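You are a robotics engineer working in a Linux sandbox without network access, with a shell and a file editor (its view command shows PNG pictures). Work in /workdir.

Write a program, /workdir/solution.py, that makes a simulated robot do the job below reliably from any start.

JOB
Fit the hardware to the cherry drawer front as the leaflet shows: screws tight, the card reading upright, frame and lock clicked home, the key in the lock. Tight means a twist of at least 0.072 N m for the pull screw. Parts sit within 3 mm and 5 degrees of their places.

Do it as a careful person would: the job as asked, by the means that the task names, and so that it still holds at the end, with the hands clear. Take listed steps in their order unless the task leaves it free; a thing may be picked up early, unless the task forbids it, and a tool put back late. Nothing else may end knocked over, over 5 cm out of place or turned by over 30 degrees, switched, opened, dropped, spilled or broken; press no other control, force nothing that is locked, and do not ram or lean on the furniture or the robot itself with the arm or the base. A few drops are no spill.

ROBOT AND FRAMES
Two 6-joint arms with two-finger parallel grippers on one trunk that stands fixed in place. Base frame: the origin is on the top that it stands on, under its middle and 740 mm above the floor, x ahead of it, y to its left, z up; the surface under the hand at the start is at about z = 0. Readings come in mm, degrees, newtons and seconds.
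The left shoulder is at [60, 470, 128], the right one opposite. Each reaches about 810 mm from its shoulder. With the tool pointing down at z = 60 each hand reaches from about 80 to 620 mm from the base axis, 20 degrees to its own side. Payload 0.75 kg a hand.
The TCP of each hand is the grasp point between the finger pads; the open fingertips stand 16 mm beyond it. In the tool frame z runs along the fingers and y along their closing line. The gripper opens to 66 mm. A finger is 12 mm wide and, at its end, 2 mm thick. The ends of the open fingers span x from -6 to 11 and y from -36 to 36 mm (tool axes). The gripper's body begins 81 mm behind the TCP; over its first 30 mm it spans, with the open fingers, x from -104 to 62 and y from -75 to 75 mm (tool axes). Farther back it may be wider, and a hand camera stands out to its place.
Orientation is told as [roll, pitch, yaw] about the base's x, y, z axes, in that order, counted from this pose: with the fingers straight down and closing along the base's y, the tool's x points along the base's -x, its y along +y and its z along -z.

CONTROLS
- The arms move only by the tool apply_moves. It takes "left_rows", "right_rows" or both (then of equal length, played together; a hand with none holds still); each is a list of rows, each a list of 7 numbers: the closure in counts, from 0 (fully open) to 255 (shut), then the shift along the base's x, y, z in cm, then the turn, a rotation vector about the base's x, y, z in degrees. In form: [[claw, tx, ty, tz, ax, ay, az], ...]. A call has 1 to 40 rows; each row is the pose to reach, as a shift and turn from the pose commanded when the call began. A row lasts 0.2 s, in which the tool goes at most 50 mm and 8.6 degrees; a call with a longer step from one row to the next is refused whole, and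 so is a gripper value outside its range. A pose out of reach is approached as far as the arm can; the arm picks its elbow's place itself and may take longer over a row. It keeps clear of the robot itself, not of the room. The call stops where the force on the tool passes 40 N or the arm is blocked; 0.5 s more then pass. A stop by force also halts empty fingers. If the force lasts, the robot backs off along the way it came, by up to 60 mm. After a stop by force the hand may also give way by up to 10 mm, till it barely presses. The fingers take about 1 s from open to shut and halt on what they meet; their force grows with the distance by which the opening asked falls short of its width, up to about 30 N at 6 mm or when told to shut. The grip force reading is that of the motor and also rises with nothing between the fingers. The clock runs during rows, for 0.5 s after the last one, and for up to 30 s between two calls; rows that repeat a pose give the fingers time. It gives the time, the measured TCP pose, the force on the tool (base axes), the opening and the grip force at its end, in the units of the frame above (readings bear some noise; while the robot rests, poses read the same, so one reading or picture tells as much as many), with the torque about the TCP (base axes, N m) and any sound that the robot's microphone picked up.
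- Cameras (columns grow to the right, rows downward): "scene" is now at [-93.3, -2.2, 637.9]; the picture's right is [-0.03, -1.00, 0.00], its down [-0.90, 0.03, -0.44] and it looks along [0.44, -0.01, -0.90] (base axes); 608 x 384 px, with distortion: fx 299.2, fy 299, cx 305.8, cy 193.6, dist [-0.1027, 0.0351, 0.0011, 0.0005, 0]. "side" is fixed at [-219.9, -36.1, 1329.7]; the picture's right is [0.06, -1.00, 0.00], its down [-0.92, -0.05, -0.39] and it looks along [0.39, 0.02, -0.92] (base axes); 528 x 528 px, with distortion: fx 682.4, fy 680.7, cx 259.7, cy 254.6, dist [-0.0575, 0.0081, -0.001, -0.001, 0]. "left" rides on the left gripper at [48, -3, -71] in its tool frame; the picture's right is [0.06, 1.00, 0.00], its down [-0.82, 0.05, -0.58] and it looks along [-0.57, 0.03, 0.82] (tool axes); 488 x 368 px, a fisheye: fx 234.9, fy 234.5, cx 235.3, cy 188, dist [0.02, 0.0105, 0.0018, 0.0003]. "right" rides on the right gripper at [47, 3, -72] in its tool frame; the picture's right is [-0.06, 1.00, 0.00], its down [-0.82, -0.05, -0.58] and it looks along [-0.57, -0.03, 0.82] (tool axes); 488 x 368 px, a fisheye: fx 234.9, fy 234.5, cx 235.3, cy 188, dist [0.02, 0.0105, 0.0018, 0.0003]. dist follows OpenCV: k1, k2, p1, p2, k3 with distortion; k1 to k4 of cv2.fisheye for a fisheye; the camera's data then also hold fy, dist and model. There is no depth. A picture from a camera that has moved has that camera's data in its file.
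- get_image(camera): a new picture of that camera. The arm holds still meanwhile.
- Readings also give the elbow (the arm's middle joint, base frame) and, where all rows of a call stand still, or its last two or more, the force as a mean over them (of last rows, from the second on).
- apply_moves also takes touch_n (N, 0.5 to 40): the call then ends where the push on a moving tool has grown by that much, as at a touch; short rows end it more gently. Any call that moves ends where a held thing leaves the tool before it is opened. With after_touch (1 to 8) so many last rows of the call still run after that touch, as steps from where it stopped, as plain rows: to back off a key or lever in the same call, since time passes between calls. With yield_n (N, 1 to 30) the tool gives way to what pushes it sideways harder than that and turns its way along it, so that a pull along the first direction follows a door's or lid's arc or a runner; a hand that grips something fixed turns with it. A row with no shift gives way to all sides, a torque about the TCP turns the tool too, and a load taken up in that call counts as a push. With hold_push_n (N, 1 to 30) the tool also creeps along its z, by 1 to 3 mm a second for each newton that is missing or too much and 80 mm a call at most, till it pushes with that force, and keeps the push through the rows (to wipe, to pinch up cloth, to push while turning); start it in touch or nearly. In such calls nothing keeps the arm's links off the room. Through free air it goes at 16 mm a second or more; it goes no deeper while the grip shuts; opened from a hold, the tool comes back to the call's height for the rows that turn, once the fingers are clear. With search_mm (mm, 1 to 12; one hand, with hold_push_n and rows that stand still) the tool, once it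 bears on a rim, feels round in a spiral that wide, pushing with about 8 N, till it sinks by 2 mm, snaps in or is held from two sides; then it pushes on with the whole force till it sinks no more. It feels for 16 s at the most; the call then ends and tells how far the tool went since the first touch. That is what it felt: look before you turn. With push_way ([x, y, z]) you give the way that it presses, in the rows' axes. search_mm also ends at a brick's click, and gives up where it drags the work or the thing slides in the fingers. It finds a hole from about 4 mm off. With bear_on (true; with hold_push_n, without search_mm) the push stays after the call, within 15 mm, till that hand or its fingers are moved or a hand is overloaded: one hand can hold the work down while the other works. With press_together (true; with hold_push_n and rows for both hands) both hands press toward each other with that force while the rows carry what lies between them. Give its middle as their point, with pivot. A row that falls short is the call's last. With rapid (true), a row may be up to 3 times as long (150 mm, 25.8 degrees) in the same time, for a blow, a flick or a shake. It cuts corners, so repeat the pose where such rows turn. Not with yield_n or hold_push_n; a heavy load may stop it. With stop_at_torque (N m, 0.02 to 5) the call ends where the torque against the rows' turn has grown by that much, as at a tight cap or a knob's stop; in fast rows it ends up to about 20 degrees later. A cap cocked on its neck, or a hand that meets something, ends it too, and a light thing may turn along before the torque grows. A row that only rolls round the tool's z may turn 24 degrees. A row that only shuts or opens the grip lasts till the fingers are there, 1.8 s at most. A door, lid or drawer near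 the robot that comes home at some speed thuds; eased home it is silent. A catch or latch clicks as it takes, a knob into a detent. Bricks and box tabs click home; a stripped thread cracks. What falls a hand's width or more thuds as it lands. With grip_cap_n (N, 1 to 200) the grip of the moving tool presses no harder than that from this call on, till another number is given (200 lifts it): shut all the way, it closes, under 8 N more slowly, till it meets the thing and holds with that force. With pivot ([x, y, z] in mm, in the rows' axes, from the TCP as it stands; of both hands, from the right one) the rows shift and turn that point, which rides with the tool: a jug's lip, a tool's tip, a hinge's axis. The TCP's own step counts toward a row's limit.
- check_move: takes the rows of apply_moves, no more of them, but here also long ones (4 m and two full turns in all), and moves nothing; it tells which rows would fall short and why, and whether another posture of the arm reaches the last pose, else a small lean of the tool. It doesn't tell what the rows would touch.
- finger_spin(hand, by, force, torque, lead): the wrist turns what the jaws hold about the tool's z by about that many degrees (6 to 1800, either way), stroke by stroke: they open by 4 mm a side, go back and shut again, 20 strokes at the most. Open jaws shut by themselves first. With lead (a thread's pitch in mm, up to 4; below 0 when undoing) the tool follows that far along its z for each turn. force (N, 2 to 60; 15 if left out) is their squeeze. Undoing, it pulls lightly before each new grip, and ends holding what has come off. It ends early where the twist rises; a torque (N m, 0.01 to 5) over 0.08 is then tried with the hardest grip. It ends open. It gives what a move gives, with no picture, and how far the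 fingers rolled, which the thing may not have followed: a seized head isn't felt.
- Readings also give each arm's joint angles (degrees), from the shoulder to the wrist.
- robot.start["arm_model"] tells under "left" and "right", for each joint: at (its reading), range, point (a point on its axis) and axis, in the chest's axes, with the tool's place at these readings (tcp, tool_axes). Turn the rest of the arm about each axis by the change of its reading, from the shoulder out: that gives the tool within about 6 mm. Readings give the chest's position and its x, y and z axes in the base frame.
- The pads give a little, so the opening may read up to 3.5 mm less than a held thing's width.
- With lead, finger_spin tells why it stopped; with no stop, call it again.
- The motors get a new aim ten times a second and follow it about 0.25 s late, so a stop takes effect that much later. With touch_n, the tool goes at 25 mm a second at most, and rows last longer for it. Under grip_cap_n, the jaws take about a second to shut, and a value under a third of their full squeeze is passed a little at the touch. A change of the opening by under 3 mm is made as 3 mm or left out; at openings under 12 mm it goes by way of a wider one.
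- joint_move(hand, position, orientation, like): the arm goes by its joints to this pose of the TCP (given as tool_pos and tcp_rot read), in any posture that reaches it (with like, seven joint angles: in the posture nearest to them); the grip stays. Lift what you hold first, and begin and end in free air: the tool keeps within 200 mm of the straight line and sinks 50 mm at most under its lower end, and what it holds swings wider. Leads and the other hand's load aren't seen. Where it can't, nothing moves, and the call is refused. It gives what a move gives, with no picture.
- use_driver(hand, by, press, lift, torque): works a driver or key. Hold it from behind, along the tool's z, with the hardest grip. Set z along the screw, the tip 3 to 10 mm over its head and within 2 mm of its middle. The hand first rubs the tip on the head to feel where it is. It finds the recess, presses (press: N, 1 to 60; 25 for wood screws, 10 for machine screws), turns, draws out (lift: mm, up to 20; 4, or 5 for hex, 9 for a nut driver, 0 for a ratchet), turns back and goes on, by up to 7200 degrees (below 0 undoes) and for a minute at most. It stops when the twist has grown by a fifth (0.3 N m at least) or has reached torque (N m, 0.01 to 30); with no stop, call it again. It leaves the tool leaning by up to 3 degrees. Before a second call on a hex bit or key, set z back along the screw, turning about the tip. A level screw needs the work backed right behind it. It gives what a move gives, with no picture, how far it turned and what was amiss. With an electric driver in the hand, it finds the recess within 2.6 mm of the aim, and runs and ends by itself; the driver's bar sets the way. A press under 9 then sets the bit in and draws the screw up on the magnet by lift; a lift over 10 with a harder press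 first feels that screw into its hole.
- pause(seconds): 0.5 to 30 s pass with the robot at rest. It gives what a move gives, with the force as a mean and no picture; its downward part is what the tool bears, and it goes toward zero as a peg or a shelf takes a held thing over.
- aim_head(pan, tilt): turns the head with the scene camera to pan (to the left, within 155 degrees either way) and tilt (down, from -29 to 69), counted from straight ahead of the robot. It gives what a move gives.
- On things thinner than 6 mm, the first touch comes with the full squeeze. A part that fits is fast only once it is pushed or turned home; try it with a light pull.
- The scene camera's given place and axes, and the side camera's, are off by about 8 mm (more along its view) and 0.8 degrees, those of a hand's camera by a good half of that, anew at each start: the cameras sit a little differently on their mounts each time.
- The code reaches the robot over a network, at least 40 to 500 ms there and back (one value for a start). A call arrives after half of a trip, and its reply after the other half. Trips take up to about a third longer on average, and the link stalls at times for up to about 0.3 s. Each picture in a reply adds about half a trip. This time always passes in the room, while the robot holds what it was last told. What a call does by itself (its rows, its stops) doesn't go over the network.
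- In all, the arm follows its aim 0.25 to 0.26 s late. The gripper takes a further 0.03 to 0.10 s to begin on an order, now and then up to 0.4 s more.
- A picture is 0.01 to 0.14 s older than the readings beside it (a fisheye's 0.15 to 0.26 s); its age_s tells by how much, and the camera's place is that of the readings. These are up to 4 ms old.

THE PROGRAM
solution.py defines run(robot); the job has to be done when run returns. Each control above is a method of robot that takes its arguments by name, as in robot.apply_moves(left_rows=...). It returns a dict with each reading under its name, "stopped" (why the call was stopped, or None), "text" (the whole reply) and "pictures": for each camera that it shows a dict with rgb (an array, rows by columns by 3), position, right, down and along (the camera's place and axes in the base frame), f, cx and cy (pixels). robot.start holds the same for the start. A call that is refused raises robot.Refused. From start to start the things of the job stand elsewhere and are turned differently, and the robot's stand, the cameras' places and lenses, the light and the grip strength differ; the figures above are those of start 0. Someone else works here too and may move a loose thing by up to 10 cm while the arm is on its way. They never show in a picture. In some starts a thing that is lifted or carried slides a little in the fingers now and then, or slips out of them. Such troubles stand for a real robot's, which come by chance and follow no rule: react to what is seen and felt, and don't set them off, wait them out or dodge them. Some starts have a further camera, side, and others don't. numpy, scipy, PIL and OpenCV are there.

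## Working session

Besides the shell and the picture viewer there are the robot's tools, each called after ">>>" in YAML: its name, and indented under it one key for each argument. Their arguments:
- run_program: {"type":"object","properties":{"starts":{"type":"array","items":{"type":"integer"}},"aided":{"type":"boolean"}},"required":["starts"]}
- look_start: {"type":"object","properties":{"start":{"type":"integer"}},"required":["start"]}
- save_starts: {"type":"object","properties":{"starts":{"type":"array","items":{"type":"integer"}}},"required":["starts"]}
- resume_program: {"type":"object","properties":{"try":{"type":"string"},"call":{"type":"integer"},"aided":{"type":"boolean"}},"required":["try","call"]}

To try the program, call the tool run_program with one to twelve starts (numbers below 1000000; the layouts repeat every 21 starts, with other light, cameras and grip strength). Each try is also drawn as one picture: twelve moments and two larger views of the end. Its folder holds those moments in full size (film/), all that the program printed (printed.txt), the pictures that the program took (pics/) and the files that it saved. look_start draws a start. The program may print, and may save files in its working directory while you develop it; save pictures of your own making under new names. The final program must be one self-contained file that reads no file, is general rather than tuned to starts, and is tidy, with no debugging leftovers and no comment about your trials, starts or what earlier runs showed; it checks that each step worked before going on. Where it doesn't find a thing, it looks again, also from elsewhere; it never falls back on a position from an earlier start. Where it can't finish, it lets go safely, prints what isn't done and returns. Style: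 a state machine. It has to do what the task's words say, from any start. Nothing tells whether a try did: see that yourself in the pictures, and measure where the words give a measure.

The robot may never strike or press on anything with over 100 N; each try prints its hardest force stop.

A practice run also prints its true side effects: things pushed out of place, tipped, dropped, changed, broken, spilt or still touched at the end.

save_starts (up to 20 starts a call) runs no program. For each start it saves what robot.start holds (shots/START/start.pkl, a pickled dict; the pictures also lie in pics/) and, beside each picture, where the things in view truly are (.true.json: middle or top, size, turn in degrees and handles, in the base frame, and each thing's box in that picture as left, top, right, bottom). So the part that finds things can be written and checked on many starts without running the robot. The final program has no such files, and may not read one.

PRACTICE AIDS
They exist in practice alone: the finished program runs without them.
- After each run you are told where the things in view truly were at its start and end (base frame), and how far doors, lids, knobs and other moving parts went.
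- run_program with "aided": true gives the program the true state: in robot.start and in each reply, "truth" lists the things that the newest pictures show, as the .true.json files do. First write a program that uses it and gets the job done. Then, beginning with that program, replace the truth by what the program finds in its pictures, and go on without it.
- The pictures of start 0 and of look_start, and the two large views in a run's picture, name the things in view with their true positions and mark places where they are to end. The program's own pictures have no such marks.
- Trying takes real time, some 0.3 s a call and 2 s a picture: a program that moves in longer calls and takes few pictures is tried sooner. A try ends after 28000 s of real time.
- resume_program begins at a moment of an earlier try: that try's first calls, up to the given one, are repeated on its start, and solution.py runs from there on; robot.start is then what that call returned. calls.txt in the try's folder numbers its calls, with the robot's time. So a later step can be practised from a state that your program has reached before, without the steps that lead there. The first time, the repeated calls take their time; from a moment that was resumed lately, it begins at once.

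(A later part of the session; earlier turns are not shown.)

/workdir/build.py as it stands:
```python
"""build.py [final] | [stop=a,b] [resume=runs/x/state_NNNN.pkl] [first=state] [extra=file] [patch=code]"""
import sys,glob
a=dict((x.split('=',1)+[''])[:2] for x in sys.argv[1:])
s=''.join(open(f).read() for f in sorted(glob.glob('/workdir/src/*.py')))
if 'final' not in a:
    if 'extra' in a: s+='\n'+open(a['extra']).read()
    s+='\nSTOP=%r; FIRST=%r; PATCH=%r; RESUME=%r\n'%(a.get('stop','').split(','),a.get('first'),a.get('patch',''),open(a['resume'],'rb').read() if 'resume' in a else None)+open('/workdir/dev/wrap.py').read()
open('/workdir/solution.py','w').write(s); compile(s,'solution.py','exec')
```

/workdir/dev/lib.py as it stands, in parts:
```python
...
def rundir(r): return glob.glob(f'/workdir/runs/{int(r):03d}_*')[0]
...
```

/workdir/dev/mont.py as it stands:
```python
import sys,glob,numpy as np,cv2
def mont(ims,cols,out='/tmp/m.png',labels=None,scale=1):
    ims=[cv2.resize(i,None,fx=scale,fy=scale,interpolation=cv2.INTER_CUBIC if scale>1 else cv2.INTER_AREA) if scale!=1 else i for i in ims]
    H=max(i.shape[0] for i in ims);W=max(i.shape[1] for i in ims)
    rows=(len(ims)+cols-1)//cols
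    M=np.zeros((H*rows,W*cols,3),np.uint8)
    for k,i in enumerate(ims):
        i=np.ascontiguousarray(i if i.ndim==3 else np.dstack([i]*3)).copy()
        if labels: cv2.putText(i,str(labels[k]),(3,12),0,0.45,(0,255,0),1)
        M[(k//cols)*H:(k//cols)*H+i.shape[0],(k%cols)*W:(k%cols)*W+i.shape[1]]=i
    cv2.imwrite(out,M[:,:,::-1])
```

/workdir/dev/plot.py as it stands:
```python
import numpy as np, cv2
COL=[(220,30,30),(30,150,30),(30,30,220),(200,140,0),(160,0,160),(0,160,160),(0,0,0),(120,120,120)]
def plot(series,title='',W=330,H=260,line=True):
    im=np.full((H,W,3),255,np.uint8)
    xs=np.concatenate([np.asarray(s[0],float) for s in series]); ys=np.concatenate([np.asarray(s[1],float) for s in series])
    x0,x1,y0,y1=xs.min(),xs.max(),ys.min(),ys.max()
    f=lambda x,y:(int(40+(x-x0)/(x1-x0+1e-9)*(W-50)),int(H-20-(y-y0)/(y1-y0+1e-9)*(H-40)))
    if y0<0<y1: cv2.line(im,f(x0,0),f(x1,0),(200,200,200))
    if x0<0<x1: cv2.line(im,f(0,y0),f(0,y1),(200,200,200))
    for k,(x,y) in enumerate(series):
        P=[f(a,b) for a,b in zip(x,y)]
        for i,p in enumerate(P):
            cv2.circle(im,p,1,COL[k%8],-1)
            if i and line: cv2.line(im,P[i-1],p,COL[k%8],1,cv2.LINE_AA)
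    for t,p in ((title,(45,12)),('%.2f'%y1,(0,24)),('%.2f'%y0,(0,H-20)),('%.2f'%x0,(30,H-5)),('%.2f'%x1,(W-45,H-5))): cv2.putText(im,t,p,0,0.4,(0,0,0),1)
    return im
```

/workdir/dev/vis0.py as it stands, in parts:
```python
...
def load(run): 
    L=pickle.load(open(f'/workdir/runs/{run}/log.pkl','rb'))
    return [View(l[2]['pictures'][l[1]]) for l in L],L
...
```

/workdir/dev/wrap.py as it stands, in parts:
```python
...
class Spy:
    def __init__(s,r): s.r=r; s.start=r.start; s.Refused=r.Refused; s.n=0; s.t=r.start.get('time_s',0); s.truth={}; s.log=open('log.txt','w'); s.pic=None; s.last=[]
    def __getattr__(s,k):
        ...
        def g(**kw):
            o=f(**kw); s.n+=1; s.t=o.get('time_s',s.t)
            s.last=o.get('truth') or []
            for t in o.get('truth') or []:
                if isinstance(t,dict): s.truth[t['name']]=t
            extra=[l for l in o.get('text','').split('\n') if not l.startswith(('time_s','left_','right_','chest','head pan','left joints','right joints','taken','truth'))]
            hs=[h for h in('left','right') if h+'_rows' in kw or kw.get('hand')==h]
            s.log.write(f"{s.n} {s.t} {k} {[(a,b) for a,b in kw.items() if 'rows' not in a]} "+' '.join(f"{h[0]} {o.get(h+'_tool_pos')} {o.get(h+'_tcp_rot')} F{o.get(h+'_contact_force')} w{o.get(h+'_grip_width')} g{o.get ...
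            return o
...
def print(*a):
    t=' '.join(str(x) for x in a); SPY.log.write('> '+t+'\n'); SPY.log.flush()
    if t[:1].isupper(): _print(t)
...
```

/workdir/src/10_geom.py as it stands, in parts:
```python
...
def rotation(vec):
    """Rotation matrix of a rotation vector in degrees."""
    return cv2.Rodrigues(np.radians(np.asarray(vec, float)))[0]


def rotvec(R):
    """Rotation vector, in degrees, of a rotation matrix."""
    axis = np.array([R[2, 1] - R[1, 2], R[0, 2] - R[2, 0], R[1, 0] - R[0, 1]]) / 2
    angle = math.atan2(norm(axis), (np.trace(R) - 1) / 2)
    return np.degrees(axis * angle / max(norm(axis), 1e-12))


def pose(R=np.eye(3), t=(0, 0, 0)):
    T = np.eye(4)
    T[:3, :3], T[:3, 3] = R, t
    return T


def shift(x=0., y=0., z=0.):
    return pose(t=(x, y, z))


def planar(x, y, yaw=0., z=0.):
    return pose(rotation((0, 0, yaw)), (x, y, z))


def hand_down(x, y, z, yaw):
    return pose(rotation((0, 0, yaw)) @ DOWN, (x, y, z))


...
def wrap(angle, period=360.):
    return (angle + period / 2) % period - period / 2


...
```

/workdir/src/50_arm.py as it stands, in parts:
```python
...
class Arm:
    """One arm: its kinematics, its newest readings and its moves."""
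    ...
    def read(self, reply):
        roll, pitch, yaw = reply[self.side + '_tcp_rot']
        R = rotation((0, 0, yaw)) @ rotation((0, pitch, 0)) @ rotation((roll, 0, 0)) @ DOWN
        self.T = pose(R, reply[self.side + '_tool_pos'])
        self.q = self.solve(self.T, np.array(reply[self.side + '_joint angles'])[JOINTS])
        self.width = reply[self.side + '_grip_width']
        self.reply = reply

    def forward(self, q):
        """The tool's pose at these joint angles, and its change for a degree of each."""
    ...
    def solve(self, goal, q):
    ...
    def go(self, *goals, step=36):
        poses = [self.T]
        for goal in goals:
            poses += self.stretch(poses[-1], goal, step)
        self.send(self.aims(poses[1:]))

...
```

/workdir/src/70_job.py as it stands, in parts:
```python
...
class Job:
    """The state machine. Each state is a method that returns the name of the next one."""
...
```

View /tmp/m.png

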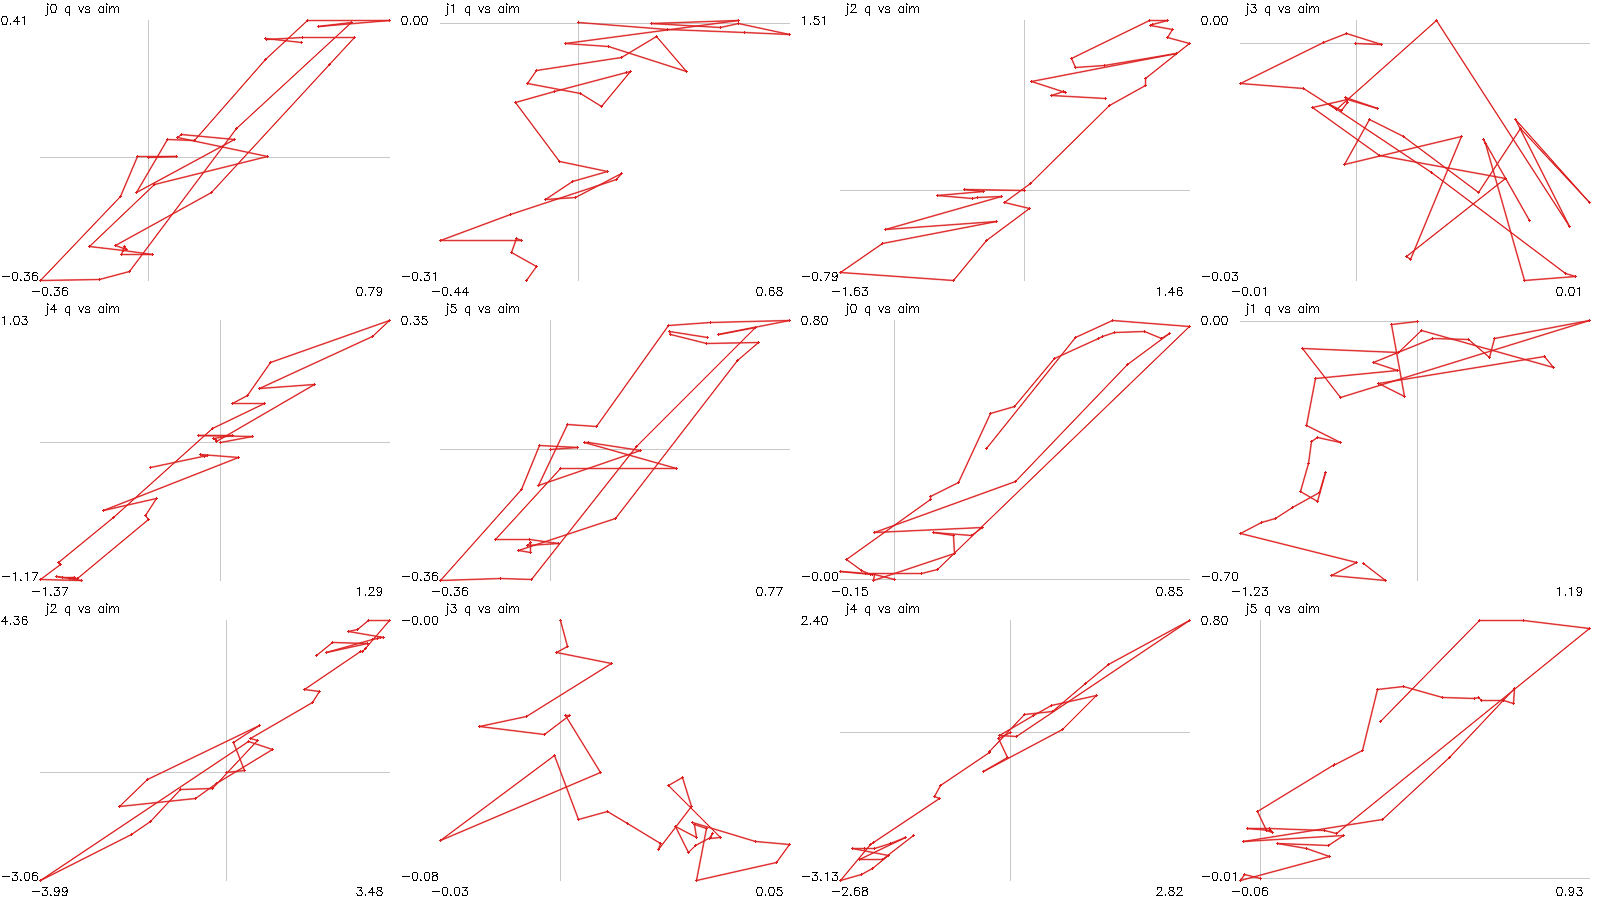

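```bash
cd /workdir/dev; cat > id3.py <<'E'
from lib import *
rec,d=pickle.load(open(rundir(sys.argv[1])+'/ident.pkl','rb')); arm=Arm.__new__(Arm); arm.__dict__.update(d)
np.set_printoptions(precision=3,suppress=True,linewidth=200)
for seq in rec:
    C=seq[0][1].copy(); a=seq[0][2].copy(); q0=a.copy()
    A=[];Q=[];W=[]
    for dd,T,q,F in seq:
        C=pose(rotation(dd[3:])@C[:3,:3],C[:3,3]+dd[:3]); 
        for _ in range(3):
            Tn,J=arm.forward(a); a=a+np.linalg.solve(J,np.r_[C[:3,3]-Tn[:3,3],rotvec(C[:3,:3]@Tn[:3,:3].T)]); 
            Tn,J=arm.forward(q); q=q+np.linalg.solve(J,np.r_[T[:3,3]-Tn[:3,3],rotvec(T[:3,:3]@Tn[:3,:3].T)])
        A.append(a-q0);Q.append(q-q0);W.append(F)
    A=np.array(A);Q=np.array(Q); R=[]
    def pred(p,j,n):
        s,b,c=p; e=A[1:n,j]-Q[:n-1,j]-s
        return np.sign(e)*np.maximum(abs(e)-b,0)+c*np.clip(e,-b,b)-np.diff(Q[:n,j])
    for j in (0,1,2,3,4,5):
        best=min((least_squares(pred,(s,b,.05),args=(j,35)) for s in(-.4,0,.4) for b in(.1,.3,.7)),key=lambda r:r.cost)
        r=pred(best.x,j,45); R.append(r)
        print(j,best.x,'rms',r[:34].std().round(3),'with rot',r[34:])
    R=np.array(R).T; lever=C[:3,:3]@(-2,0,164); Jt=J[:3]+np.radians(np.cross(J[3:].T,lever)).T
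    print('tip rms',(R[:34]@Jt.T).std(0),'tcp',(R[:34]@J[:3].T).std(0)); print(Jt)
    E=(A-Q)[1:]; W=np.array(W)[1:]; X=np.c_[E,np.ones(len(E))]; co=np.linalg.lstsq(X,W,rcond=None)[0]; print('F fit rms',(X@co-W).std(0)); print(co.T); print(np.radians(1)*1000*inv(J/np.r_[1,1,1,1/np.radians(1),1/np.radians(1),1/np.radians(1)][:,None]).T[:3]*1)
E
python3 id3.py 37
```

```text
0 [ 0.17   0.12  -0.051] rms 0.039 with rot [ 0.035 -0.188 -0.006 -0.147 -0.006 -0.241 -0.013 -0.047  0.015  0.169]
1 [0.37  0.576 0.049] rms 0.019 with rot [ 0.037 -0.017 -0.192 -0.267 -0.008 -0.004  0.006 -0.001  0.03  -0.027]
2 [-0.362  0.558  0.134] rms 0.05 with rot [ 0.207 -0.154 -0.01  -0.208  0.076 -0.009  0.035  0.166  0.011 -0.029]
3 [-0.05   0.079 -0.039] rms 0.008 with rot [ 0.082 -0.068  0.136  0.212 -0.001  0.275  0.123  0.1    0.111 -0.103]
4 [-0.009  0.28   0.18 ] rms 0.045 with rot [-0.254  0.126 -0.015  0.136 -0.232  0.019 -0.092 -0.075 -0.21  -0.005]
5 [ 0.195  0.157 -0.076] rms 0.036 with rot [ 0.081 -0.076 -0.006 -0.351  0.161  0.008 -0.107  0.121  0.141  0.101]
tip rms [0.269 0.233 0.228] tcp [0.211 0.182 0.229]
[[-3.732 -0.52  -4.165 -4.619 -4.343 -0.025]
 [ 3.757 -0.556 -4.453  4.333 -4.629 -0.033]
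 [ 0.    -5.292 -5.138 -0.195  0.093  0.001]]
F fit rms [1.227 1.452 1.847]
[[ 6.4   -4.905 12.357  3.865  5.703 -3.629  6.418]
 [-1.947 -5.147 14.633  0.437  8.431 -3.07   8.849]
 [ 5.072  2.622 21.368  4.406  8.588 -5.653  3.976]]
[[-2.367  2.238 -2.304 -0.036  0.009 -2.37 ]
 [ 2.214  2.392 -2.463  0.034  0.124  2.213]
 [ 0.     0.155 -3.496 -0.005  3.34  -0.081]]
0 [-0.066  0.139  0.096] rms 0.028 with rot [-0.075  0.033  0.086  0.064  0.04  -0.044  0.003  0.017  0.     0.023]
1 [0.27  0.98  0.053] rms 0.056 with rot [-0.02   0.208 -0.117  0.03  -0.019  0.202  0.071 -0.086  0.094  0.015]
2 [-0.759  1.024  0.404] rms 0.246 with rot [ 0.35   0.138  0.674 -0.065  0.042  0.104  0.095  0.209  0.503 -0.532]
3 [0.089 0.088 0.102] rms 0.009 with rot [ 0.374 -0.06   0.061 -0.108 -0.078  0.146  0.007 -0.105 -0.043  0.028]
4 [0.367 0.416 0.342] rms 0.14 with rot [-0.407 -0.135 -0.514  0.168 -0.113 -0.027 -0.038 -0.252 -0.422  0.28 ]
5 [-0.015  0.143 -0.081] rms 0.026 with rot [-0.138 -0.022  0.027 -0.022  0.037 -0.007  0.286 -0.082 -0.015  0.158]
tip rms [0.324 0.547 1.149] tcp [0.246 0.264 1.176]
[[-7.114 -0.571 -2.494 -5.118 -3.268 -0.004]
 [ 4.346 -0.968 -4.226  3.061 -5.422  0.042]
 [ 0.    -8.335 -4.569 -0.124  0.47  -0.003]]
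F fit rms [4.745 8.127 5.625]
[[-13.889  -7.421  17.847  -8.895  18.817   1.52    9.463]
 [-30.281 -12.701  31.254 -16.653  32.563   0.847  16.424]
 [-20.251  -3.733  23.082  -9.488  21.202   0.458   7.197]]
[[-1.707  3.26  -5.697 -0.151  2.391 -1.815]
 [ 1.007  5.525 -9.654  0.035  4.153  0.911]
 [ 0.     1.811 -6.626 -0.047  4.814 -0.139]]
```

```bash
cd /workdir/dev; cat > id4.py <<'E'
from lib import *
rec,d=pickle.load(open(rundir(37)+'/ident.pkl','rb')); arm=Arm.__new__(Arm); arm.__dict__.update(d)
np.set_printoptions(precision=2,suppress=True,linewidth=200,floatmode='fixed',sign=' ')
seq=rec[1]
C=seq[0][1].copy(); a=seq[0][2].copy(); q0=a.copy(); pa=a.copy(); pq=a.copy()
for dd,T,q,F in seq[:35]:
    C=pose(rotation(dd[3:])@C[:3,:3],C[:3,3]+dd[:3]); 
    for _ in range(3):
        Tn,J=arm.forward(a); a=a+np.linalg.solve(J,np.r_[C[:3,3]-Tn[:3,3],rotvec(C[:3,:3]@Tn[:3,:3].T)]); 
        Tn,J=arm.forward(q); q=q+np.linalg.solve(J,np.r_[T[:3,3]-Tn[:3,3],rotvec(T[:3,:3]@Tn[:3,:3].T)])
    k=[1,2,4]; print(dd[:3],'da',(a-pa)[k],'dq',(q-pq)[k],'e',(a-q)[k],'F',np.array(F)); pa,pq=a.copy(),q.copy()
print(arm.points,arm.axes,arm.zero)
E
python3 id4.py
```

```text
[ 0.00  0.00  0.00] da [ 0.00 -0.00  0.00] dq [ 0.00 -0.00  0.00] e [ 0.00  0.00  0.00] F [ 5.00  7.60  2.50]
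[ 0.20 -0.60 -0.30] da [-0.18  0.37 -0.19] dq [-0.01  0.06 -0.11] e [-0.17  0.31 -0.08] F [  9.60  16.90   7.70]
[ 0.10  0.10  0.40] da [ 0.09 -0.24  0.15] dq [-0.19  0.80 -0.42] e [ 0.11 -0.73  0.48] F [ 10.70  19.60   8.40]
[-1.80  0.90 -1.30] da [-0.18  0.57 -0.38] dq [ 0.03  0.49 -0.30] e [-0.10 -0.65  0.40] F [ 5.30  9.10 -0.20]
[ 1.30  2.20  2.00] da [ 1.15 -2.40  1.24] dq [ 0.07 -1.55  0.90] e [ 0.98 -1.50  0.75] F [-11.30 -20.50 -16.10]
[ 0.10 -0.80  2.50] da [ 0.06 -0.61  0.54] dq [-0.03 -0.76  0.72] e [ 1.07 -1.34  0.57] F [-11.80 -22.50 -17.00]
[-2.00 -1.60 -0.20] da [-0.91  1.63 -0.71] dq [ 0.10  0.22 -0.20] e [ 0.05  0.08  0.06] F [  8.50  15.20   7.20]
[-0.30  0.00 -0.90] da [-0.16  0.45 -0.29] dq [-0.06  0.45 -0.21] e [-0.04  0.07 -0.02] F [  9.90  17.20   7.90]
[ 1.40 -2.90 -0.20] da [-0.67  1.19 -0.53] dq [ 0.01  0.95 -0.43] e [-0.72  0.31 -0.12] F [ 12.00  22.10   9.80]
[-2.70  2.30  0.30] da [ 0.26 -0.51  0.26] dq [-0.13  0.23 -0.03] e [-0.33 -0.43  0.17] F [ -5.60 -10.70 -14.80]
[-1.30  3.30  7.20] da [ 1.73 -4.45  2.74] dq [ 0.21 -3.95  2.48] e [ 1.19 -0.93  0.43] F [-12.60 -26.30 -18.80]
[-1.10  0.20 -3.90] da [-0.66  1.95 -1.28] dq [-0.05  1.30 -0.96] e [ 0.58 -0.29  0.10] F [  8.10  13.20   8.00]
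[ 0.40  0.30 -1.70] da [-0.04  0.40 -0.37] dq [-0.05  0.38 -0.40] e [ 0.59 -0.26  0.14] F [  7.10  12.00   7.60]
[ 0.50  0.00 -2.00] da [-0.14  0.65 -0.51] dq [ 0.05  0.90 -0.59] e [ 0.40 -0.51  0.22] F [  6.90  11.10   5.30]
[ 0.50 -0.60 -1.30] da [-0.25  0.69 -0.44] dq [ 0.00  0.03 -0.07] e [ 0.15  0.14 -0.16] F [  6.20  11.00   4.60]
[-0.10 -0.80 -1.30] da [-0.40  0.96 -0.55] dq [-0.06  1.36 -0.78] e [-0.19 -0.26  0.06] F [ 11.80  21.60   8.80]
[ 0.40  0.50 -0.60] da [ 0.16 -0.16 -0.00] dq [-0.02  0.06 -0.01] e [-0.01 -0.48  0.07] F [ 10.30  18.80   6.90]
[ 0.40 -1.50 -1.80] da [-0.57  1.33 -0.77] dq [-0.02  1.02 -0.72] e [-0.55 -0.16  0.02] F [ 13.50  24.20   8.60]
[ 0.80 -0.60 -0.20] da [-0.06  0.15 -0.09] dq [-0.13  0.32 -0.23] e [-0.49 -0.33  0.16] F [  7.10  14.00   1.60]
[ 0.90  0.40 -0.40] da [ 0.23 -0.32  0.09] dq [-0.05  0.06 -0.03] e [-0.21 -0.71  0.28] F [ 4.60  9.00 -0.20]
[ 1.10  0.30 -4.70] da [-0.15  1.20 -1.04] dq [ 0.01  1.10 -0.94] e [-0.38 -0.61  0.18] F [ 10.70  18.50   6.50]
[ 0.50 -0.50  0.20] da [-0.04  0.04  0.00] dq [-0.01 -0.00 -0.00] e [-0.41 -0.58  0.19] F [  6.90  12.70   1.20]
[ 0.00 -0.00 -0.20] da [-0.02  0.07 -0.05] dq [-0.06  0.08 -0.04] e [-0.37 -0.59  0.18] F [  6.90  12.20   1.80]
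[ 2.00 -0.70 -2.20] da [-0.05  0.53 -0.48] dq [-0.08  0.82 -0.75] e [-0.35 -0.88  0.44] F [ 13.40  24.10   7.50]
[-0.30  0.20  1.30] da [ 0.12 -0.45  0.34] dq [-0.03 -0.01  0.11] e [-0.20 -1.32  0.67] F [ -3.20  -5.80 -12.30]
[-0.20  0.10  0.70] da [ 0.06 -0.23  0.18] dq [ 0.08 -0.25  0.13] e [-0.23 -1.30  0.72] F [ 2.10  3.60 -4.60]
[-0.30 -0.40  1.40] da [-0.04 -0.20  0.25] dq [-0.05 -0.06  0.28] e [-0.22 -1.45  0.69] F [ -2.80  -3.80 -11.20]
[ 0.70 -0.40 -2.20] da [-0.19  0.76 -0.57] dq [-0.04 -0.18  0.15] e [-0.36 -0.51 -0.03] F [  4.50  10.00   0.20]
[-0.90 -0.30  1.40] da [-0.12 -0.08  0.20] dq [-0.03 -0.01  0.00] e [-0.45 -0.58  0.16] F [ 4.20  8.80 -0.20]
[-1.50  0.20  1.10] da [-0.10 -0.05  0.16] dq [-0.01 -0.02 -0.00] e [-0.54 -0.61  0.32] F [ 5.60  7.70 -2.80]
[-0.80 -0.60  1.80] da [-0.15 -0.10  0.25] dq [-0.03 -0.03  0.10] e [-0.66 -0.69  0.47] F [ 6.50 10.00 -2.70]
[-4.00  5.60 -1.90] da [ 0.80 -1.00  0.23] dq [-0.08 -0.36  0.14] e [ 0.23 -1.33  0.56] F [ -7.50 -13.90 -13.40]
[ 1.80 -0.70 -3.00] da [-0.17  0.89 -0.72] dq [-0.03  0.25 -0.47] e [ 0.09 -0.69  0.30] F [ 10.60  19.10   8.70]
[ 1.30  0.40  0.50] da [ 0.38 -0.74  0.36] dq [-0.01  0.02 -0.02] e [ 0.48 -1.45  0.68] F [-2.90 -5.20 -6.90]
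[ 1.30 -2.20  3.10] da [-0.15 -0.35  0.49] dq [ 0.04 -0.36  0.52] e [ 0.28 -1.44  0.65] F [ -8.50 -12.60 -14.70]
[[  60.20 -470.00   80.00]
 [  60.20 -470.00  128.00]
 [ 180.60 -300.10  352.00]
 [ 293.90 -140.20  392.20]
 [ 350.60  -60.30  412.30]
 [ 349.60  -61.60  307.60]] [[ 0.00  0.00  1.00]
 [-0.82  0.58  0.00]
 [-0.82  0.58  0.00]
 [ 0.57  0.80  0.20]
 [-0.82  0.58  0.00]
 [-0.01 -0.01 -1.00]] [  54.68   31.70   46.70    0.02  102.51   54.56]
```

```bash
cd /workdir; python3 - <<'E'
s=open('dev/wrap.py').read()
s=s.replace("            s.last=o.get('truth') or []\n","            s.last=o.get('truth') or []\n            pickle.dump((s.n,k,kw,{a:b for a,b in o.items() if a not in('pictures','text')}),s.rep); s.rep.flush()\n")
s=s.replace("s.pic=None;","s.rep=open('replies.pkl','wb');")
open('dev/wrap.py','w').write(s)
s=open('dev/lib.py').read()
s+='''
def replies(r,start='*'):
    f=open(glob.glob(f'/workdir/runs/{int(r):03d}_start{start}')[0]+'/replies.pkl','rb'); out=[]
    while True:
        try: out.append(pickle.load(f))
        except EOFError: return out
'''
open('dev/lib.py','w').write(s)
E
cat > /tmp/x.py <<'E'
def _over(self,T,p,yaw): return T@planar(p[0],p[1],yaw,p[2])@inv(self.held)
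def _ident(self):
    rng=np.random.default_rng(1); rec=[]; F=self.places['front']
    for arm,place in ((self.right,self.over(self.places['screws'],(0,20,70),-90)),(self.right,self.over(F,(-60,-58,50),90)),(self.right,self.over(F,(60,-58,50),90)),(self.left,None)):
        if place is None:
            self.right.go(shift(0,-150,50)@self.right.T); place=F@hand_down(115,32,80,0)
        arm.go(shift(z=25)@place,place,step=30); seq=[]; tot=np.zeros(6)
        for i in range(33):
            d=np.zeros(6); d[:3]=np.round(rng.normal(0,1,3)*(.7,.7,1.5)*rng.choice([.6,1.5,2.5])-tot[:3]*.2,1)
            if i>=27: d[3:]=rng.normal(0,.4,3)
            if i in(0,10,11): d[:]=0
            tot+=d
            row=[arm.claw,*(d[:3]/10).tolist(),*d[3:].tolist()]
            r=self.robot.apply_moves(**{arm.side+'_rows':[[arm.claw]+[x/2 for x in row[1:4]]+row[4:],row,row,row]}); arm.read(r)
            seq.append((d,arm.T.copy(),arm.q.copy(),{k:v for k,v in r.items() if k.startswith(arm.side) or k=='time_s'}))
        rec.append((seq,{k:v for k,v in arm.__dict__.items() if k not in('robot','reply')}))
    pickle.dump(rec,open('ident.pkl','wb'))
    return 'done'
Job.peek2=_ident; Job.over=_over
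E
python3 build.py resume=runs/034_start0/state_0108.pkl extra=/tmp/x.py
```

```text
(no output)
```

>>> resume_program:
  try: "034_start0"
  call: 126
  aided: true

```text
start 0: the program ran to its end; ended at 406 s after 140 calls; force stops 0; side effects: hw drivers power is still touched; picture: runs/038_start0/film.png
truly, at the start (base frame, mm): cherry drawer front middle [232.0, -15.0, 10.0], turned -83.0 degrees; pull backplate middle [387.0, 289.0, 26.0], turned -88.0 degrees; drawer pull middle [503.0, 293.0, 31.0], turned -88.0 degrees; label card middle [183.0, -358.0, 31.0], turned -52.0 degrees; lock ring middle [328.0, 288.0, 26.0], turned -88.0 degrees; drawer key middle [331.0, 228.0, 25.0], turned -88.0 degrees; pull screw middle [234.0, -257.0, 32.0], turned -78.0 degrees; pull screw middle [273.0, -249.0, 32.0], turned -78.0 degrees; card frame middle [448.0, 291.0, 16.0], turned -88.0 degrees; drawer lock middle [326.0, 348.0, 16.0], turned -88.0 degrees; hardware board middle [413.0, 290.0, 14.0], turned -88.0 degrees; electric cross screwdriver middle [382.0, -285.0, 159.0], turned -99.0 degrees; way bar (green end pushed in: it drives in; red: o middle [377.0, -284.0, 108.0], slid to 5.0 (shut -5.0, open 5.0); electric cross screwdriver shaft middle [383.0, -285.0, 55.0], turned to -0.0 degrees (shut 0.0, open 360.0); screw block middle [253.0, -253.0, 15.0], turned -78.0 degrees; cross screwdriver middle [370.0, -367.0, 101.0], turned -99.0 degrees
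truly, at the end (base frame, mm): cherry drawer front middle [253.0, 3.0, 10.0], turned -5.0 degrees; pull backplate middle [251.0, -31.0, 21.0], turned -5.0 degrees; drawer pull middle [250.0, -31.0, 37.0], turned -5.0 degrees; label card middle [183.0, -358.0, 31.0], turned -52.0 degrees; lock ring middle [328.0, 288.0, 26.0], turned -88.0 degrees; drawer key middle [330.0, 228.0, 25.0], turned -88.0 degrees; pull screw middle [273.0, -249.0, 32.0], turned -78.0 degrees; card frame middle [448.0, 291.0, 16.0], turned -88.0 degrees; drawer lock middle [326.0, 348.0, 16.0], turned -88.0 degrees; electric cross screwdriver middle [315.0, -214.0, 272.0], turned 86.0 degrees; way bar (green end pushed in: it drives in; red: o middle [321.0, -213.0, 222.0], slid to 5.0 (shut -5.0, open 5.0); electric cross screwdriver shaft middle [316.0, -211.0, 168.0], turned to 0.2 degrees (shut 0.0, open 360.0); cross screwdriver middle [370.0, -367.0, 101.0], turned -99.0 degrees; hardware board middle [413.0, 290.0, 14.0], turned -88.0 degrees; screw block middle [253.0, -253.0, 15.0], turned -78.0 degrees; tool block middle [376.0, -327.0, 35.0], turned -99.0 degrees
truly, parts that move: way bar (green end pushed in: it drives in; red: o slides from -5 (shut) to 5 (open) mm: 5 at the start, 5 to 5 on the way, 5 at the end; electric cross screwdriver shaft turns from 0 (shut) to 360 (open) degrees: -0 at the start, -0 to 0.2 on the way, 0.2 at the end
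```

```bash
cd /workdir/dev; cat > id5.py <<'E'
from lib import *
from plot import plot
rec=pickle.load(open(rundir(38)+'/ident.pkl','rb'))
np.set_printoptions(precision=2,suppress=True,linewidth=200,floatmode='fixed',sign=' ')
ims=[]
for seq,d in rec:
    arm=Arm.__new__(Arm); arm.__dict__.update(d); s=arm.side
    C=seq[0][1].copy(); a=seq[0][2].copy(); A=[];Q=[];Tq=[]
    print([k for k in seq[1][3]]) if not ims else 0
    for dd,T,q,r in seq:
        C=pose(rotation(dd[3:])@C[:3,:3],C[:3,3]+dd[:3])
        for _ in range(3):
            Tn,J=arm.forward(a); a=a+np.linalg.solve(J,np.r_[C[:3,3]-Tn[:3,3],rotvec(C[:3,:3]@Tn[:3,:3].T)])
            Tn,J=arm.forward(q); q=q+np.linalg.solve(J,np.r_[T[:3,3]-Tn[:3,3],rotvec(T[:3,:3]@Tn[:3,:3].T)])
        tau=np.degrees(J[:3].T@r[s+'_contact_force'])/1000+J[3:].T@r[s+'_moment']
        A.append(a);Q.append(q);Tq.append(tau)
    A,Q,Tq=map(np.array,(A,Q,Tq)); print(s,Q[0]); E=A-Q
    for j in range(6):
        k=np.polyfit(E[:27,j],Tq[:27,j],1); print(j,k,'rms',(np.polyval(k,E[:27,j])-Tq[:27,j]).std().round(3),'range',Tq[:,j].min().round(2),Tq[:,j].max().round(2))
        ims.append(plot([(E[:27,j],Tq[:27,j]),(E[27:,j],Tq[27:,j])],'j%d tau vs e'%j,W=270,H=220,line=False))
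mont(ims,6)
E
python3 id5.py
```

```text
['time_s', 'right_tool_pos', 'right_tcp_rot', 'right_contact_force', 'right_mean force', 'right_moment', 'right_grip_width', 'right_grasp_force', 'right_joint angles', 'right_elbow', "right joints allow a turn about the tool's z of"]
right [ 47.26  -8.89  98.25  -0.95  91.99 126.90]
0 [-1.35 -0.08] rms 0.188 range -0.49 0.59
1 [ 0.87  0.94] rms 0.897 range -0.26 2.88
2 [-7.62 -0.68] rms 0.701 range -3.77 4.91
3 [-1.12  0.09] rms 0.169 range -0.25 0.34
4 [ 3.11 -0.16] rms 0.708 range -2.64 1.18
5 [-0.14 -0.01] rms 0.022 range -0.07 0.06
right [  73.92   16.87   70.83   -3.45   94.46 -103.66]
0 [-1.65 -0.06] rms 0.27 range -0.79 0.64
1 [-0.24  1.53] rms 1.516 range -0.59 4.21
2 [-8.36 -2.69] rms 1.483 range -5.07 6.5
3 [ 0.13 -0.00] rms 0.134 range -0.42 0.33
4 [ 4.31 -1.13] rms 1.497 range -3.99 2.65
5 [-0.12 -0.02] rms 0.025 range -0.06 0.05
right [  58.46   24.01   58.67   -0.56   95.33 -118.46]
0 [-1.28 -0.04] rms 0.221 range -0.75 0.76
1 [ 1.03  1.99] rms 1.947 range -1.07 5.14
2 [-7.64  1.85] rms 2.546 range -4.64 7.82
3 [-0.04 -0.02] rms 0.102 range -0.32 0.39
4 [ 3.13 -0.10] rms 1.934 range -3.51 4.7
5 [-0.18  0.01] rms 0.018 range -0.06 0.09
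left [55.25 42.01 55.57 -1.11 83.48 52.95]
0 [-0.80 -0.05] rms 0.268 range -0.81 0.74
1 [ 3.93 -0.50] rms 1.395 range -2.67 3.22
2 [-5.95 -1.55] rms 2.15 range -4.73 4.73
3 [ 0.75 -0.01] rms 0.1 range -0.21 0.23
4 [ 4.30 -0.64] rms 1.658 range -3.71 2.85
5 [-0.14 -0.01] rms 0.021 range -0.06 0.03
```

View /tmp/m.png

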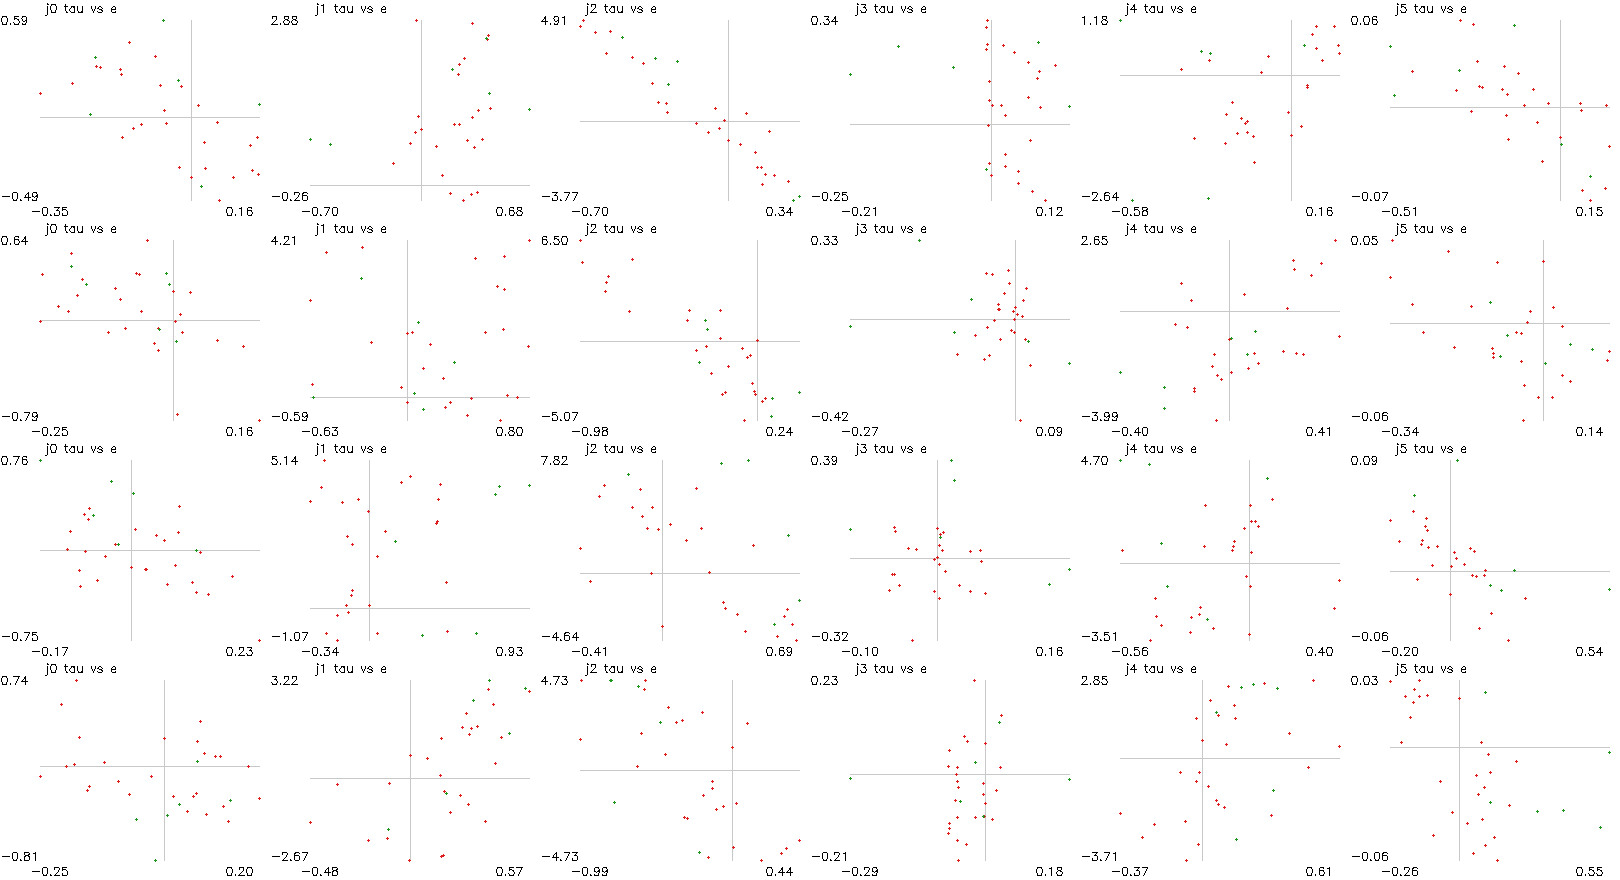

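```bash
cd /workdir/dev; cat > id6.py <<'E'
from lib import *
rec=pickle.load(open(rundir(38)+'/ident.pkl','rb'))
np.set_printoptions(precision=2,suppress=True,linewidth=200,floatmode='fixed',sign=' ')
for n in map(int,sys.argv[1:]):
    seq,d=rec[n]
    arm=Arm.__new__(Arm); arm.__dict__.update(d); s=arm.side
    C=seq[0][1].copy(); a=seq[0][2].copy(); pa=a.copy(); pq=a.copy()
    for dd,T,q,r in seq[:28]:
        C=pose(rotation(dd[3:])@C[:3,:3],C[:3,3]+dd[:3])
        for _ in range(3):
            Tn,J=arm.forward(a); a=a+np.linalg.solve(J,np.r_[C[:3,3]-Tn[:3,3],rotvec(C[:3,:3]@Tn[:3,:3].T)])
            Tn,J=arm.forward(q); q=q+np.linalg.solve(J,np.r_[T[:3,3]-Tn[:3,3],rotvec(T[:3,:3]@Tn[:3,:3].T)])
        u=np.r_[T[:2,3]-arm.shoulder,0]; u/=norm(u); B=np.array([u,np.cross((0,0,1),u),(0,0,1)]); k=[1,2,4]
        print(B@dd[:3],'dq',(q-pq)[k],'e',(a-q)[k],'F',B@r[s+'_mean force'],'M',B@r[s+'_moment'],round(r['time_s'],1)); pq=q
E
python3 id6.py 0 2
```

```text
[ 0.00  0.00  0.00] dq [ 0.00 -0.00 -0.00] e [ 0.00  0.00  0.00] F [ 6.42 -0.74 -0.42] M [ 0.09 -0.04  0.02] 198.2
[ 1.68 -0.61 -2.00] dq [ 0.03 -0.03  0.00] e [ 0.28  0.08 -0.37] F [ 2.28  0.46 -0.57] M [ 0.10  0.37 -0.01] 199.6
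[ 0.84 -0.17  1.50] dq [ 0.01 -0.01  0.00] e [ 0.43 -0.36 -0.08] F [-1.87  0.78 -5.28] M [ 0.07  0.06  0.02] 201.0
[-0.74 -1.40 -0.50] dq [-0.05 -0.05  0.09] e [ 0.33 -0.06 -0.28] F [ 0.63  1.18 -1.43] M [ 0.10  0.32 -0.02] 202.4
[-0.25  1.28  0.30] dq [-0.00  0.02 -0.02] e [ 0.29 -0.09 -0.20] F [ 3.10 -0.60 -0.53] M [ 0.09  0.29 -0.02] 203.8
[-1.12  0.60  0.20] dq [-0.01  0.03 -0.02] e [ 0.09  0.06 -0.15] F [ 6.24 -0.62  0.85] M [ 0.09 -0.02  0.00] 205.2
[ 1.19  1.94  3.90] dq [ 0.01 -0.26  0.53] e [ 0.32 -0.68  0.08] F [ -7.54  -0.92 -12.39] M [ 0.07 -0.35  0.07] 206.5
[-2.83  1.88 -2.30] dq [-0.04  0.15 -0.25] e [-0.18  0.16 -0.12] F [10.91 -0.72  4.40] M [ 0.04  0.39  0.05] 207.9
[ 0.54 -0.73  4.50] dq [-0.02 -0.20  0.58] e [-0.03 -0.62  0.16] F [ -4.83  -0.01 -12.46] M [ 0.07 -0.33  0.00] 209.3
[ 1.46  1.22  0.30] dq [-0.03 -0.40  0.07] e [ 0.27 -0.57  0.16] F [ -5.64  -1.24 -11.18] M [ 0.09 -0.26  0.03] 210.7
[ 0.00  0.00  0.00] dq [ 0.04 -0.12  0.08] e [ 0.23 -0.45  0.08] F [-3.75 -1.13 -9.09] M [ 0.08 -0.23  0.00] 212.1
[ 0.00  0.00  0.00] dq [-0.01 -0.05 -0.02] e [ 0.24 -0.40  0.10] F [-2.95 -1.01 -8.27] M [ 0.08 -0.17  0.06] 213.5
[-1.42 -1.85 -1.50] dq [ 0.00 -0.02  0.02] e [-0.04  0.19 -0.22] F [ 4.26  0.28 -1.22] M [ 0.05  0.10  0.00] 214.9
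[-0.24 -0.77  0.50] dq [-0.02  0.02 -0.00] e [-0.07  0.13 -0.13] F [ 7.32  1.11  0.72] M [ 0.06  0.15 -0.03] 216.2
[ 1.11 -0.75 -2.80] dq [-0.05  0.24 -0.47] e [ 0.18  0.22 -0.18] F [ 8.56  1.10  4.63] M [ 0.03  0.40 -0.07] 217.6
[ 0.48  1.54 -4.40] dq [ 0.00  0.69 -0.69] e [ 0.26  0.29 -0.33] F [ 8.13 -0.70  4.10] M [ 0.06  0.41  0.03] 219.0
[ 0.53 -1.15 -2.30] dq [ 0.01  0.47 -0.62] e [ 0.35  0.16 -0.15] F [ 7.24  0.94  4.43] M [ 0.03  0.39 -0.02] 220.4
[-0.15 -0.14  0.00] dq [ 0.01  0.05  0.00] e [ 0.31  0.14 -0.15] F [ 6.62  0.50  3.63] M [ 0.03  0.34 -0.04] 221.8
[-1.29  1.53 -0.80] dq [-0.06  0.37 -0.09] e [ 0.13  0.17 -0.22] F [ 9.77 -0.72  4.50] M [ 0.03  0.35 -0.01] 223.2
[-0.64 -2.24  1.70] dq [ 0.02 -0.00  0.06] e [-0.02 -0.02  0.03] F [ 6.44  1.30 -1.95] M [ 0.04 -0.35 -0.01] 224.6
[ 0.82 -1.15 -1.10] dq [-0.07  0.08 -0.01] e [ 0.21 -0.04 -0.17] F [ 4.61  0.82 -1.63] M [ 0.03 -0.02 -0.06] 226.0
[ 0.87  0.68  0.20] dq [-0.01  0.03 -0.02] e [ 0.38 -0.28 -0.10] F [ 1.81  0.89 -0.97] M [ 0.04  0.29 -0.03] 227.3
[-0.62  0.51  0.50] dq [-0.05  0.03 -0.06] e [ 0.32 -0.29  0.05] F [ 1.20 -0.39 -3.97] M [ 0.04 -0.02  0.01] 228.7
[-0.44 -0.55 -0.30] dq [-0.00  0.00 -0.00] e [ 0.24 -0.15 -0.01] F [ 4.13  0.48 -2.03] M [ 0.06 -0.03 -0.03] 230.1
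[ 0.57 -0.02  0.30] dq [-0.01  0.01 -0.00] e [ 0.36 -0.33  0.05] F [ 0.90 -0.32 -3.69] M [ 0.04 -0.03 -0.01] 231.6
[ 0.64  0.05  2.80] dq [ 0.07 -0.29  0.45] e [ 0.41 -0.70  0.14] F [ -7.25  -0.11 -12.42] M [ 0.04 -0.33  0.01] 233.0
[-0.08 -0.21 -0.30] dq [-0.03 -0.07  0.02] e [ 0.42 -0.55  0.07] F [ -6.35  -0.31 -11.52] M [ 0.04 -0.31 -0.01] 234.4
[-1.92  1.76  0.40] dq [-0.00 -0.10  0.61] e [ 0.41 -0.50  0.04] F [ -4.07  -0.82 -10.07] M [ 0.08 -0.36  0.03] 235.8
[ 0.00  0.00  0.00] dq [ 0.00 -0.00  0.00] e [ 0.00  0.00  0.00] F [19.00 -0.18  4.94] M [ 0.09  0.31  0.02] 306.2
[-0.80 -0.61  2.80] dq [-0.01 -0.01  0.10] e [-0.10 -0.36  0.37] F [ 8.39  0.08 -3.42] M [ 0.10 -0.33 -0.02] 307.6
[-1.57  0.44  2.70] dq [-0.06  0.01  0.32] e [-0.34 -0.41  0.40] F [ 3.00  0.00 -7.37] M [ 0.09 -0.38 -0.01] 308.9
[ 0.09  1.94  0.80] dq [-0.03 -0.34  0.55] e [-0.25 -0.32  0.04] F [ -9.54  -0.84 -13.40] M [-0.01 -0.37  0.04] 310.3
[-0.03 -0.14 -0.20] dq [ 0.00 -0.10  0.01] e [-0.27 -0.15 -0.02] F [ -8.75  -0.37 -12.49] M [-0.07 -0.29  0.00] 311.7
[ 1.19 -0.79 -3.80] dq [ 0.02 -0.14 -0.10] e [-0.13  0.46 -0.55] F [-1.03 -0.29 -4.24] M [-0.03  0.36 -0.01] 313.1
[-0.16  0.26 -1.20] dq [-0.02  0.24 -0.57] e [-0.18  0.58 -0.26] F [ 15.73   0.02   4.65] M [ 0.01  0.40  0.00] 314.5
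[ 1.03  0.05  0.10] dq [-0.01  0.02 -0.01] e [ 0.09  0.12 -0.08] F [-1.91 -0.39 -5.15] M [-0.03 -0.02 -0.02] 315.9
[-0.91 -1.38  2.30] dq [ 0.00 -0.12  0.35] e [-0.06  0.04 -0.07] F [-3.52  0.00 -8.25] M [-0.03 -0.35  0.01] 317.3
[-0.45 -0.04 -1.10] dq [-0.08  0.11 -0.12] e [-0.13  0.38 -0.25] F [ 13.22   0.89   2.76] M [-0.03  0.36 -0.05] 318.7
[ 0.00  0.00  0.00] dq [-0.03  0.06 -0.03] e [-0.10  0.32 -0.22] F [ 13.31   0.57   2.82] M [-0.06  0.34 -0.04] 320.1
[ 0.00  0.00  0.00] dq [-0.01  0.01 -0.01] e [-0.10  0.31 -0.21] F [ 12.20   0.67   1.94] M [-0.05  0.32 -0.01] 321.4
[ 0.43 -0.32  0.80] dq [-0.00 -0.01  0.02] e [ 0.05 -0.05  0.01] F [ 6.63  0.72 -1.91] M [-0.03  0.05 -0.04] 322.8
[-0.07  0.31 -0.70] dq [ 0.01 -0.05  0.04] e [-0.00  0.20 -0.19] F [-5.46  0.43 -8.39] M [-0.02 -0.23 -0.02] 324.2
[-0.57  1.30 -4.30] dq [-0.03  0.79 -0.75] e [-0.24  0.68 -0.43] F [19.26 -0.62  5.49] M [ 0.01  0.40  0.00] 325.6
[ 0.07 -0.31 -0.50] dq [-0.06  0.11 -0.14] e [-0.18  0.65 -0.38] F [16.76 -0.28  4.55] M [-0.01  0.40  0.00] 327.1
[ 0.14 -0.03 -0.50] dq [-0.04  0.10 -0.06] e [-0.12  0.61 -0.40] F [14.57 -0.26  3.63] M [-0.00  0.35 -0.02] 328.5
[-0.60 -0.37  4.10] dq [ 0.01 -0.06  0.36] e [-0.16 -0.08  0.01] F [-4.41  0.22 -9.59] M [ 0.01 -0.38  0.00] 329.9
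[ 1.13 -1.06  0.80] dq [-0.04 -0.61  0.33] e [ 0.19 -0.11  0.01] F [-15.04   0.42 -13.59] M [-0.01 -0.34 -0.02] 331.3
[ 0.75 -0.83  1.40] dq [ 0.02 -0.47  0.31] e [ 0.41 -0.29  0.10] F [-16.41   0.59 -13.71] M [-0.07 -0.36 -0.05] 332.7
[-0.38 -0.71 -0.50] dq [ 0.05 -0.18  0.13] e [ 0.24  0.17 -0.19] F [-14.49   0.49 -12.85] M [ 0.01 -0.32 -0.04] 334.1
[-0.69 -0.78 -1.70] dq [-0.04  0.45 -0.50] e [ 0.05  0.42 -0.16] F [ 15.52   0.96   5.05] M [-0.03  0.41 -0.03] 335.5
[ 1.36  0.85  0.00] dq [ 0.00 -0.02  0.02] e [ 0.39 -0.10  0.03] F [-8.50  0.29 -8.50] M [-0.02 -0.10 -0.02] 336.9
[ 0.19  0.83 -0.30] dq [ 0.03 -0.08  0.06] e [ 0.40 -0.02 -0.06] F [-4.94 -0.54 -6.41] M [ 0.01 -0.10 -0.01] 338.3
[-0.21  2.23  0.70] dq [-0.03 -0.06  0.05] e [ 0.40 -0.05  0.01] F [-10.74  -0.86  -9.98] M [-0.02 -0.21  0.06] 339.7
[ 0.98  1.08 -4.30] dq [ 0.06 -0.03 -0.34] e [ 0.45  0.63 -0.41] F [ 9.59 -0.68  4.01] M [ 0.01  0.38  0.02] 341.1
[-0.34 -1.15  2.00] dq [-0.02  0.05 -0.03] e [ 0.44  0.24 -0.01] F [ 2.38 -0.05 -2.16] M [-0.01 -0.17  0.05] 342.4
[-0.54  0.49  0.20] dq [-0.06  0.13 -0.06] e [ 0.15  0.64 -0.38] F [ 5.50  0.40 -0.02] M [ 0.07 -0.31  0.02] 343.8
```

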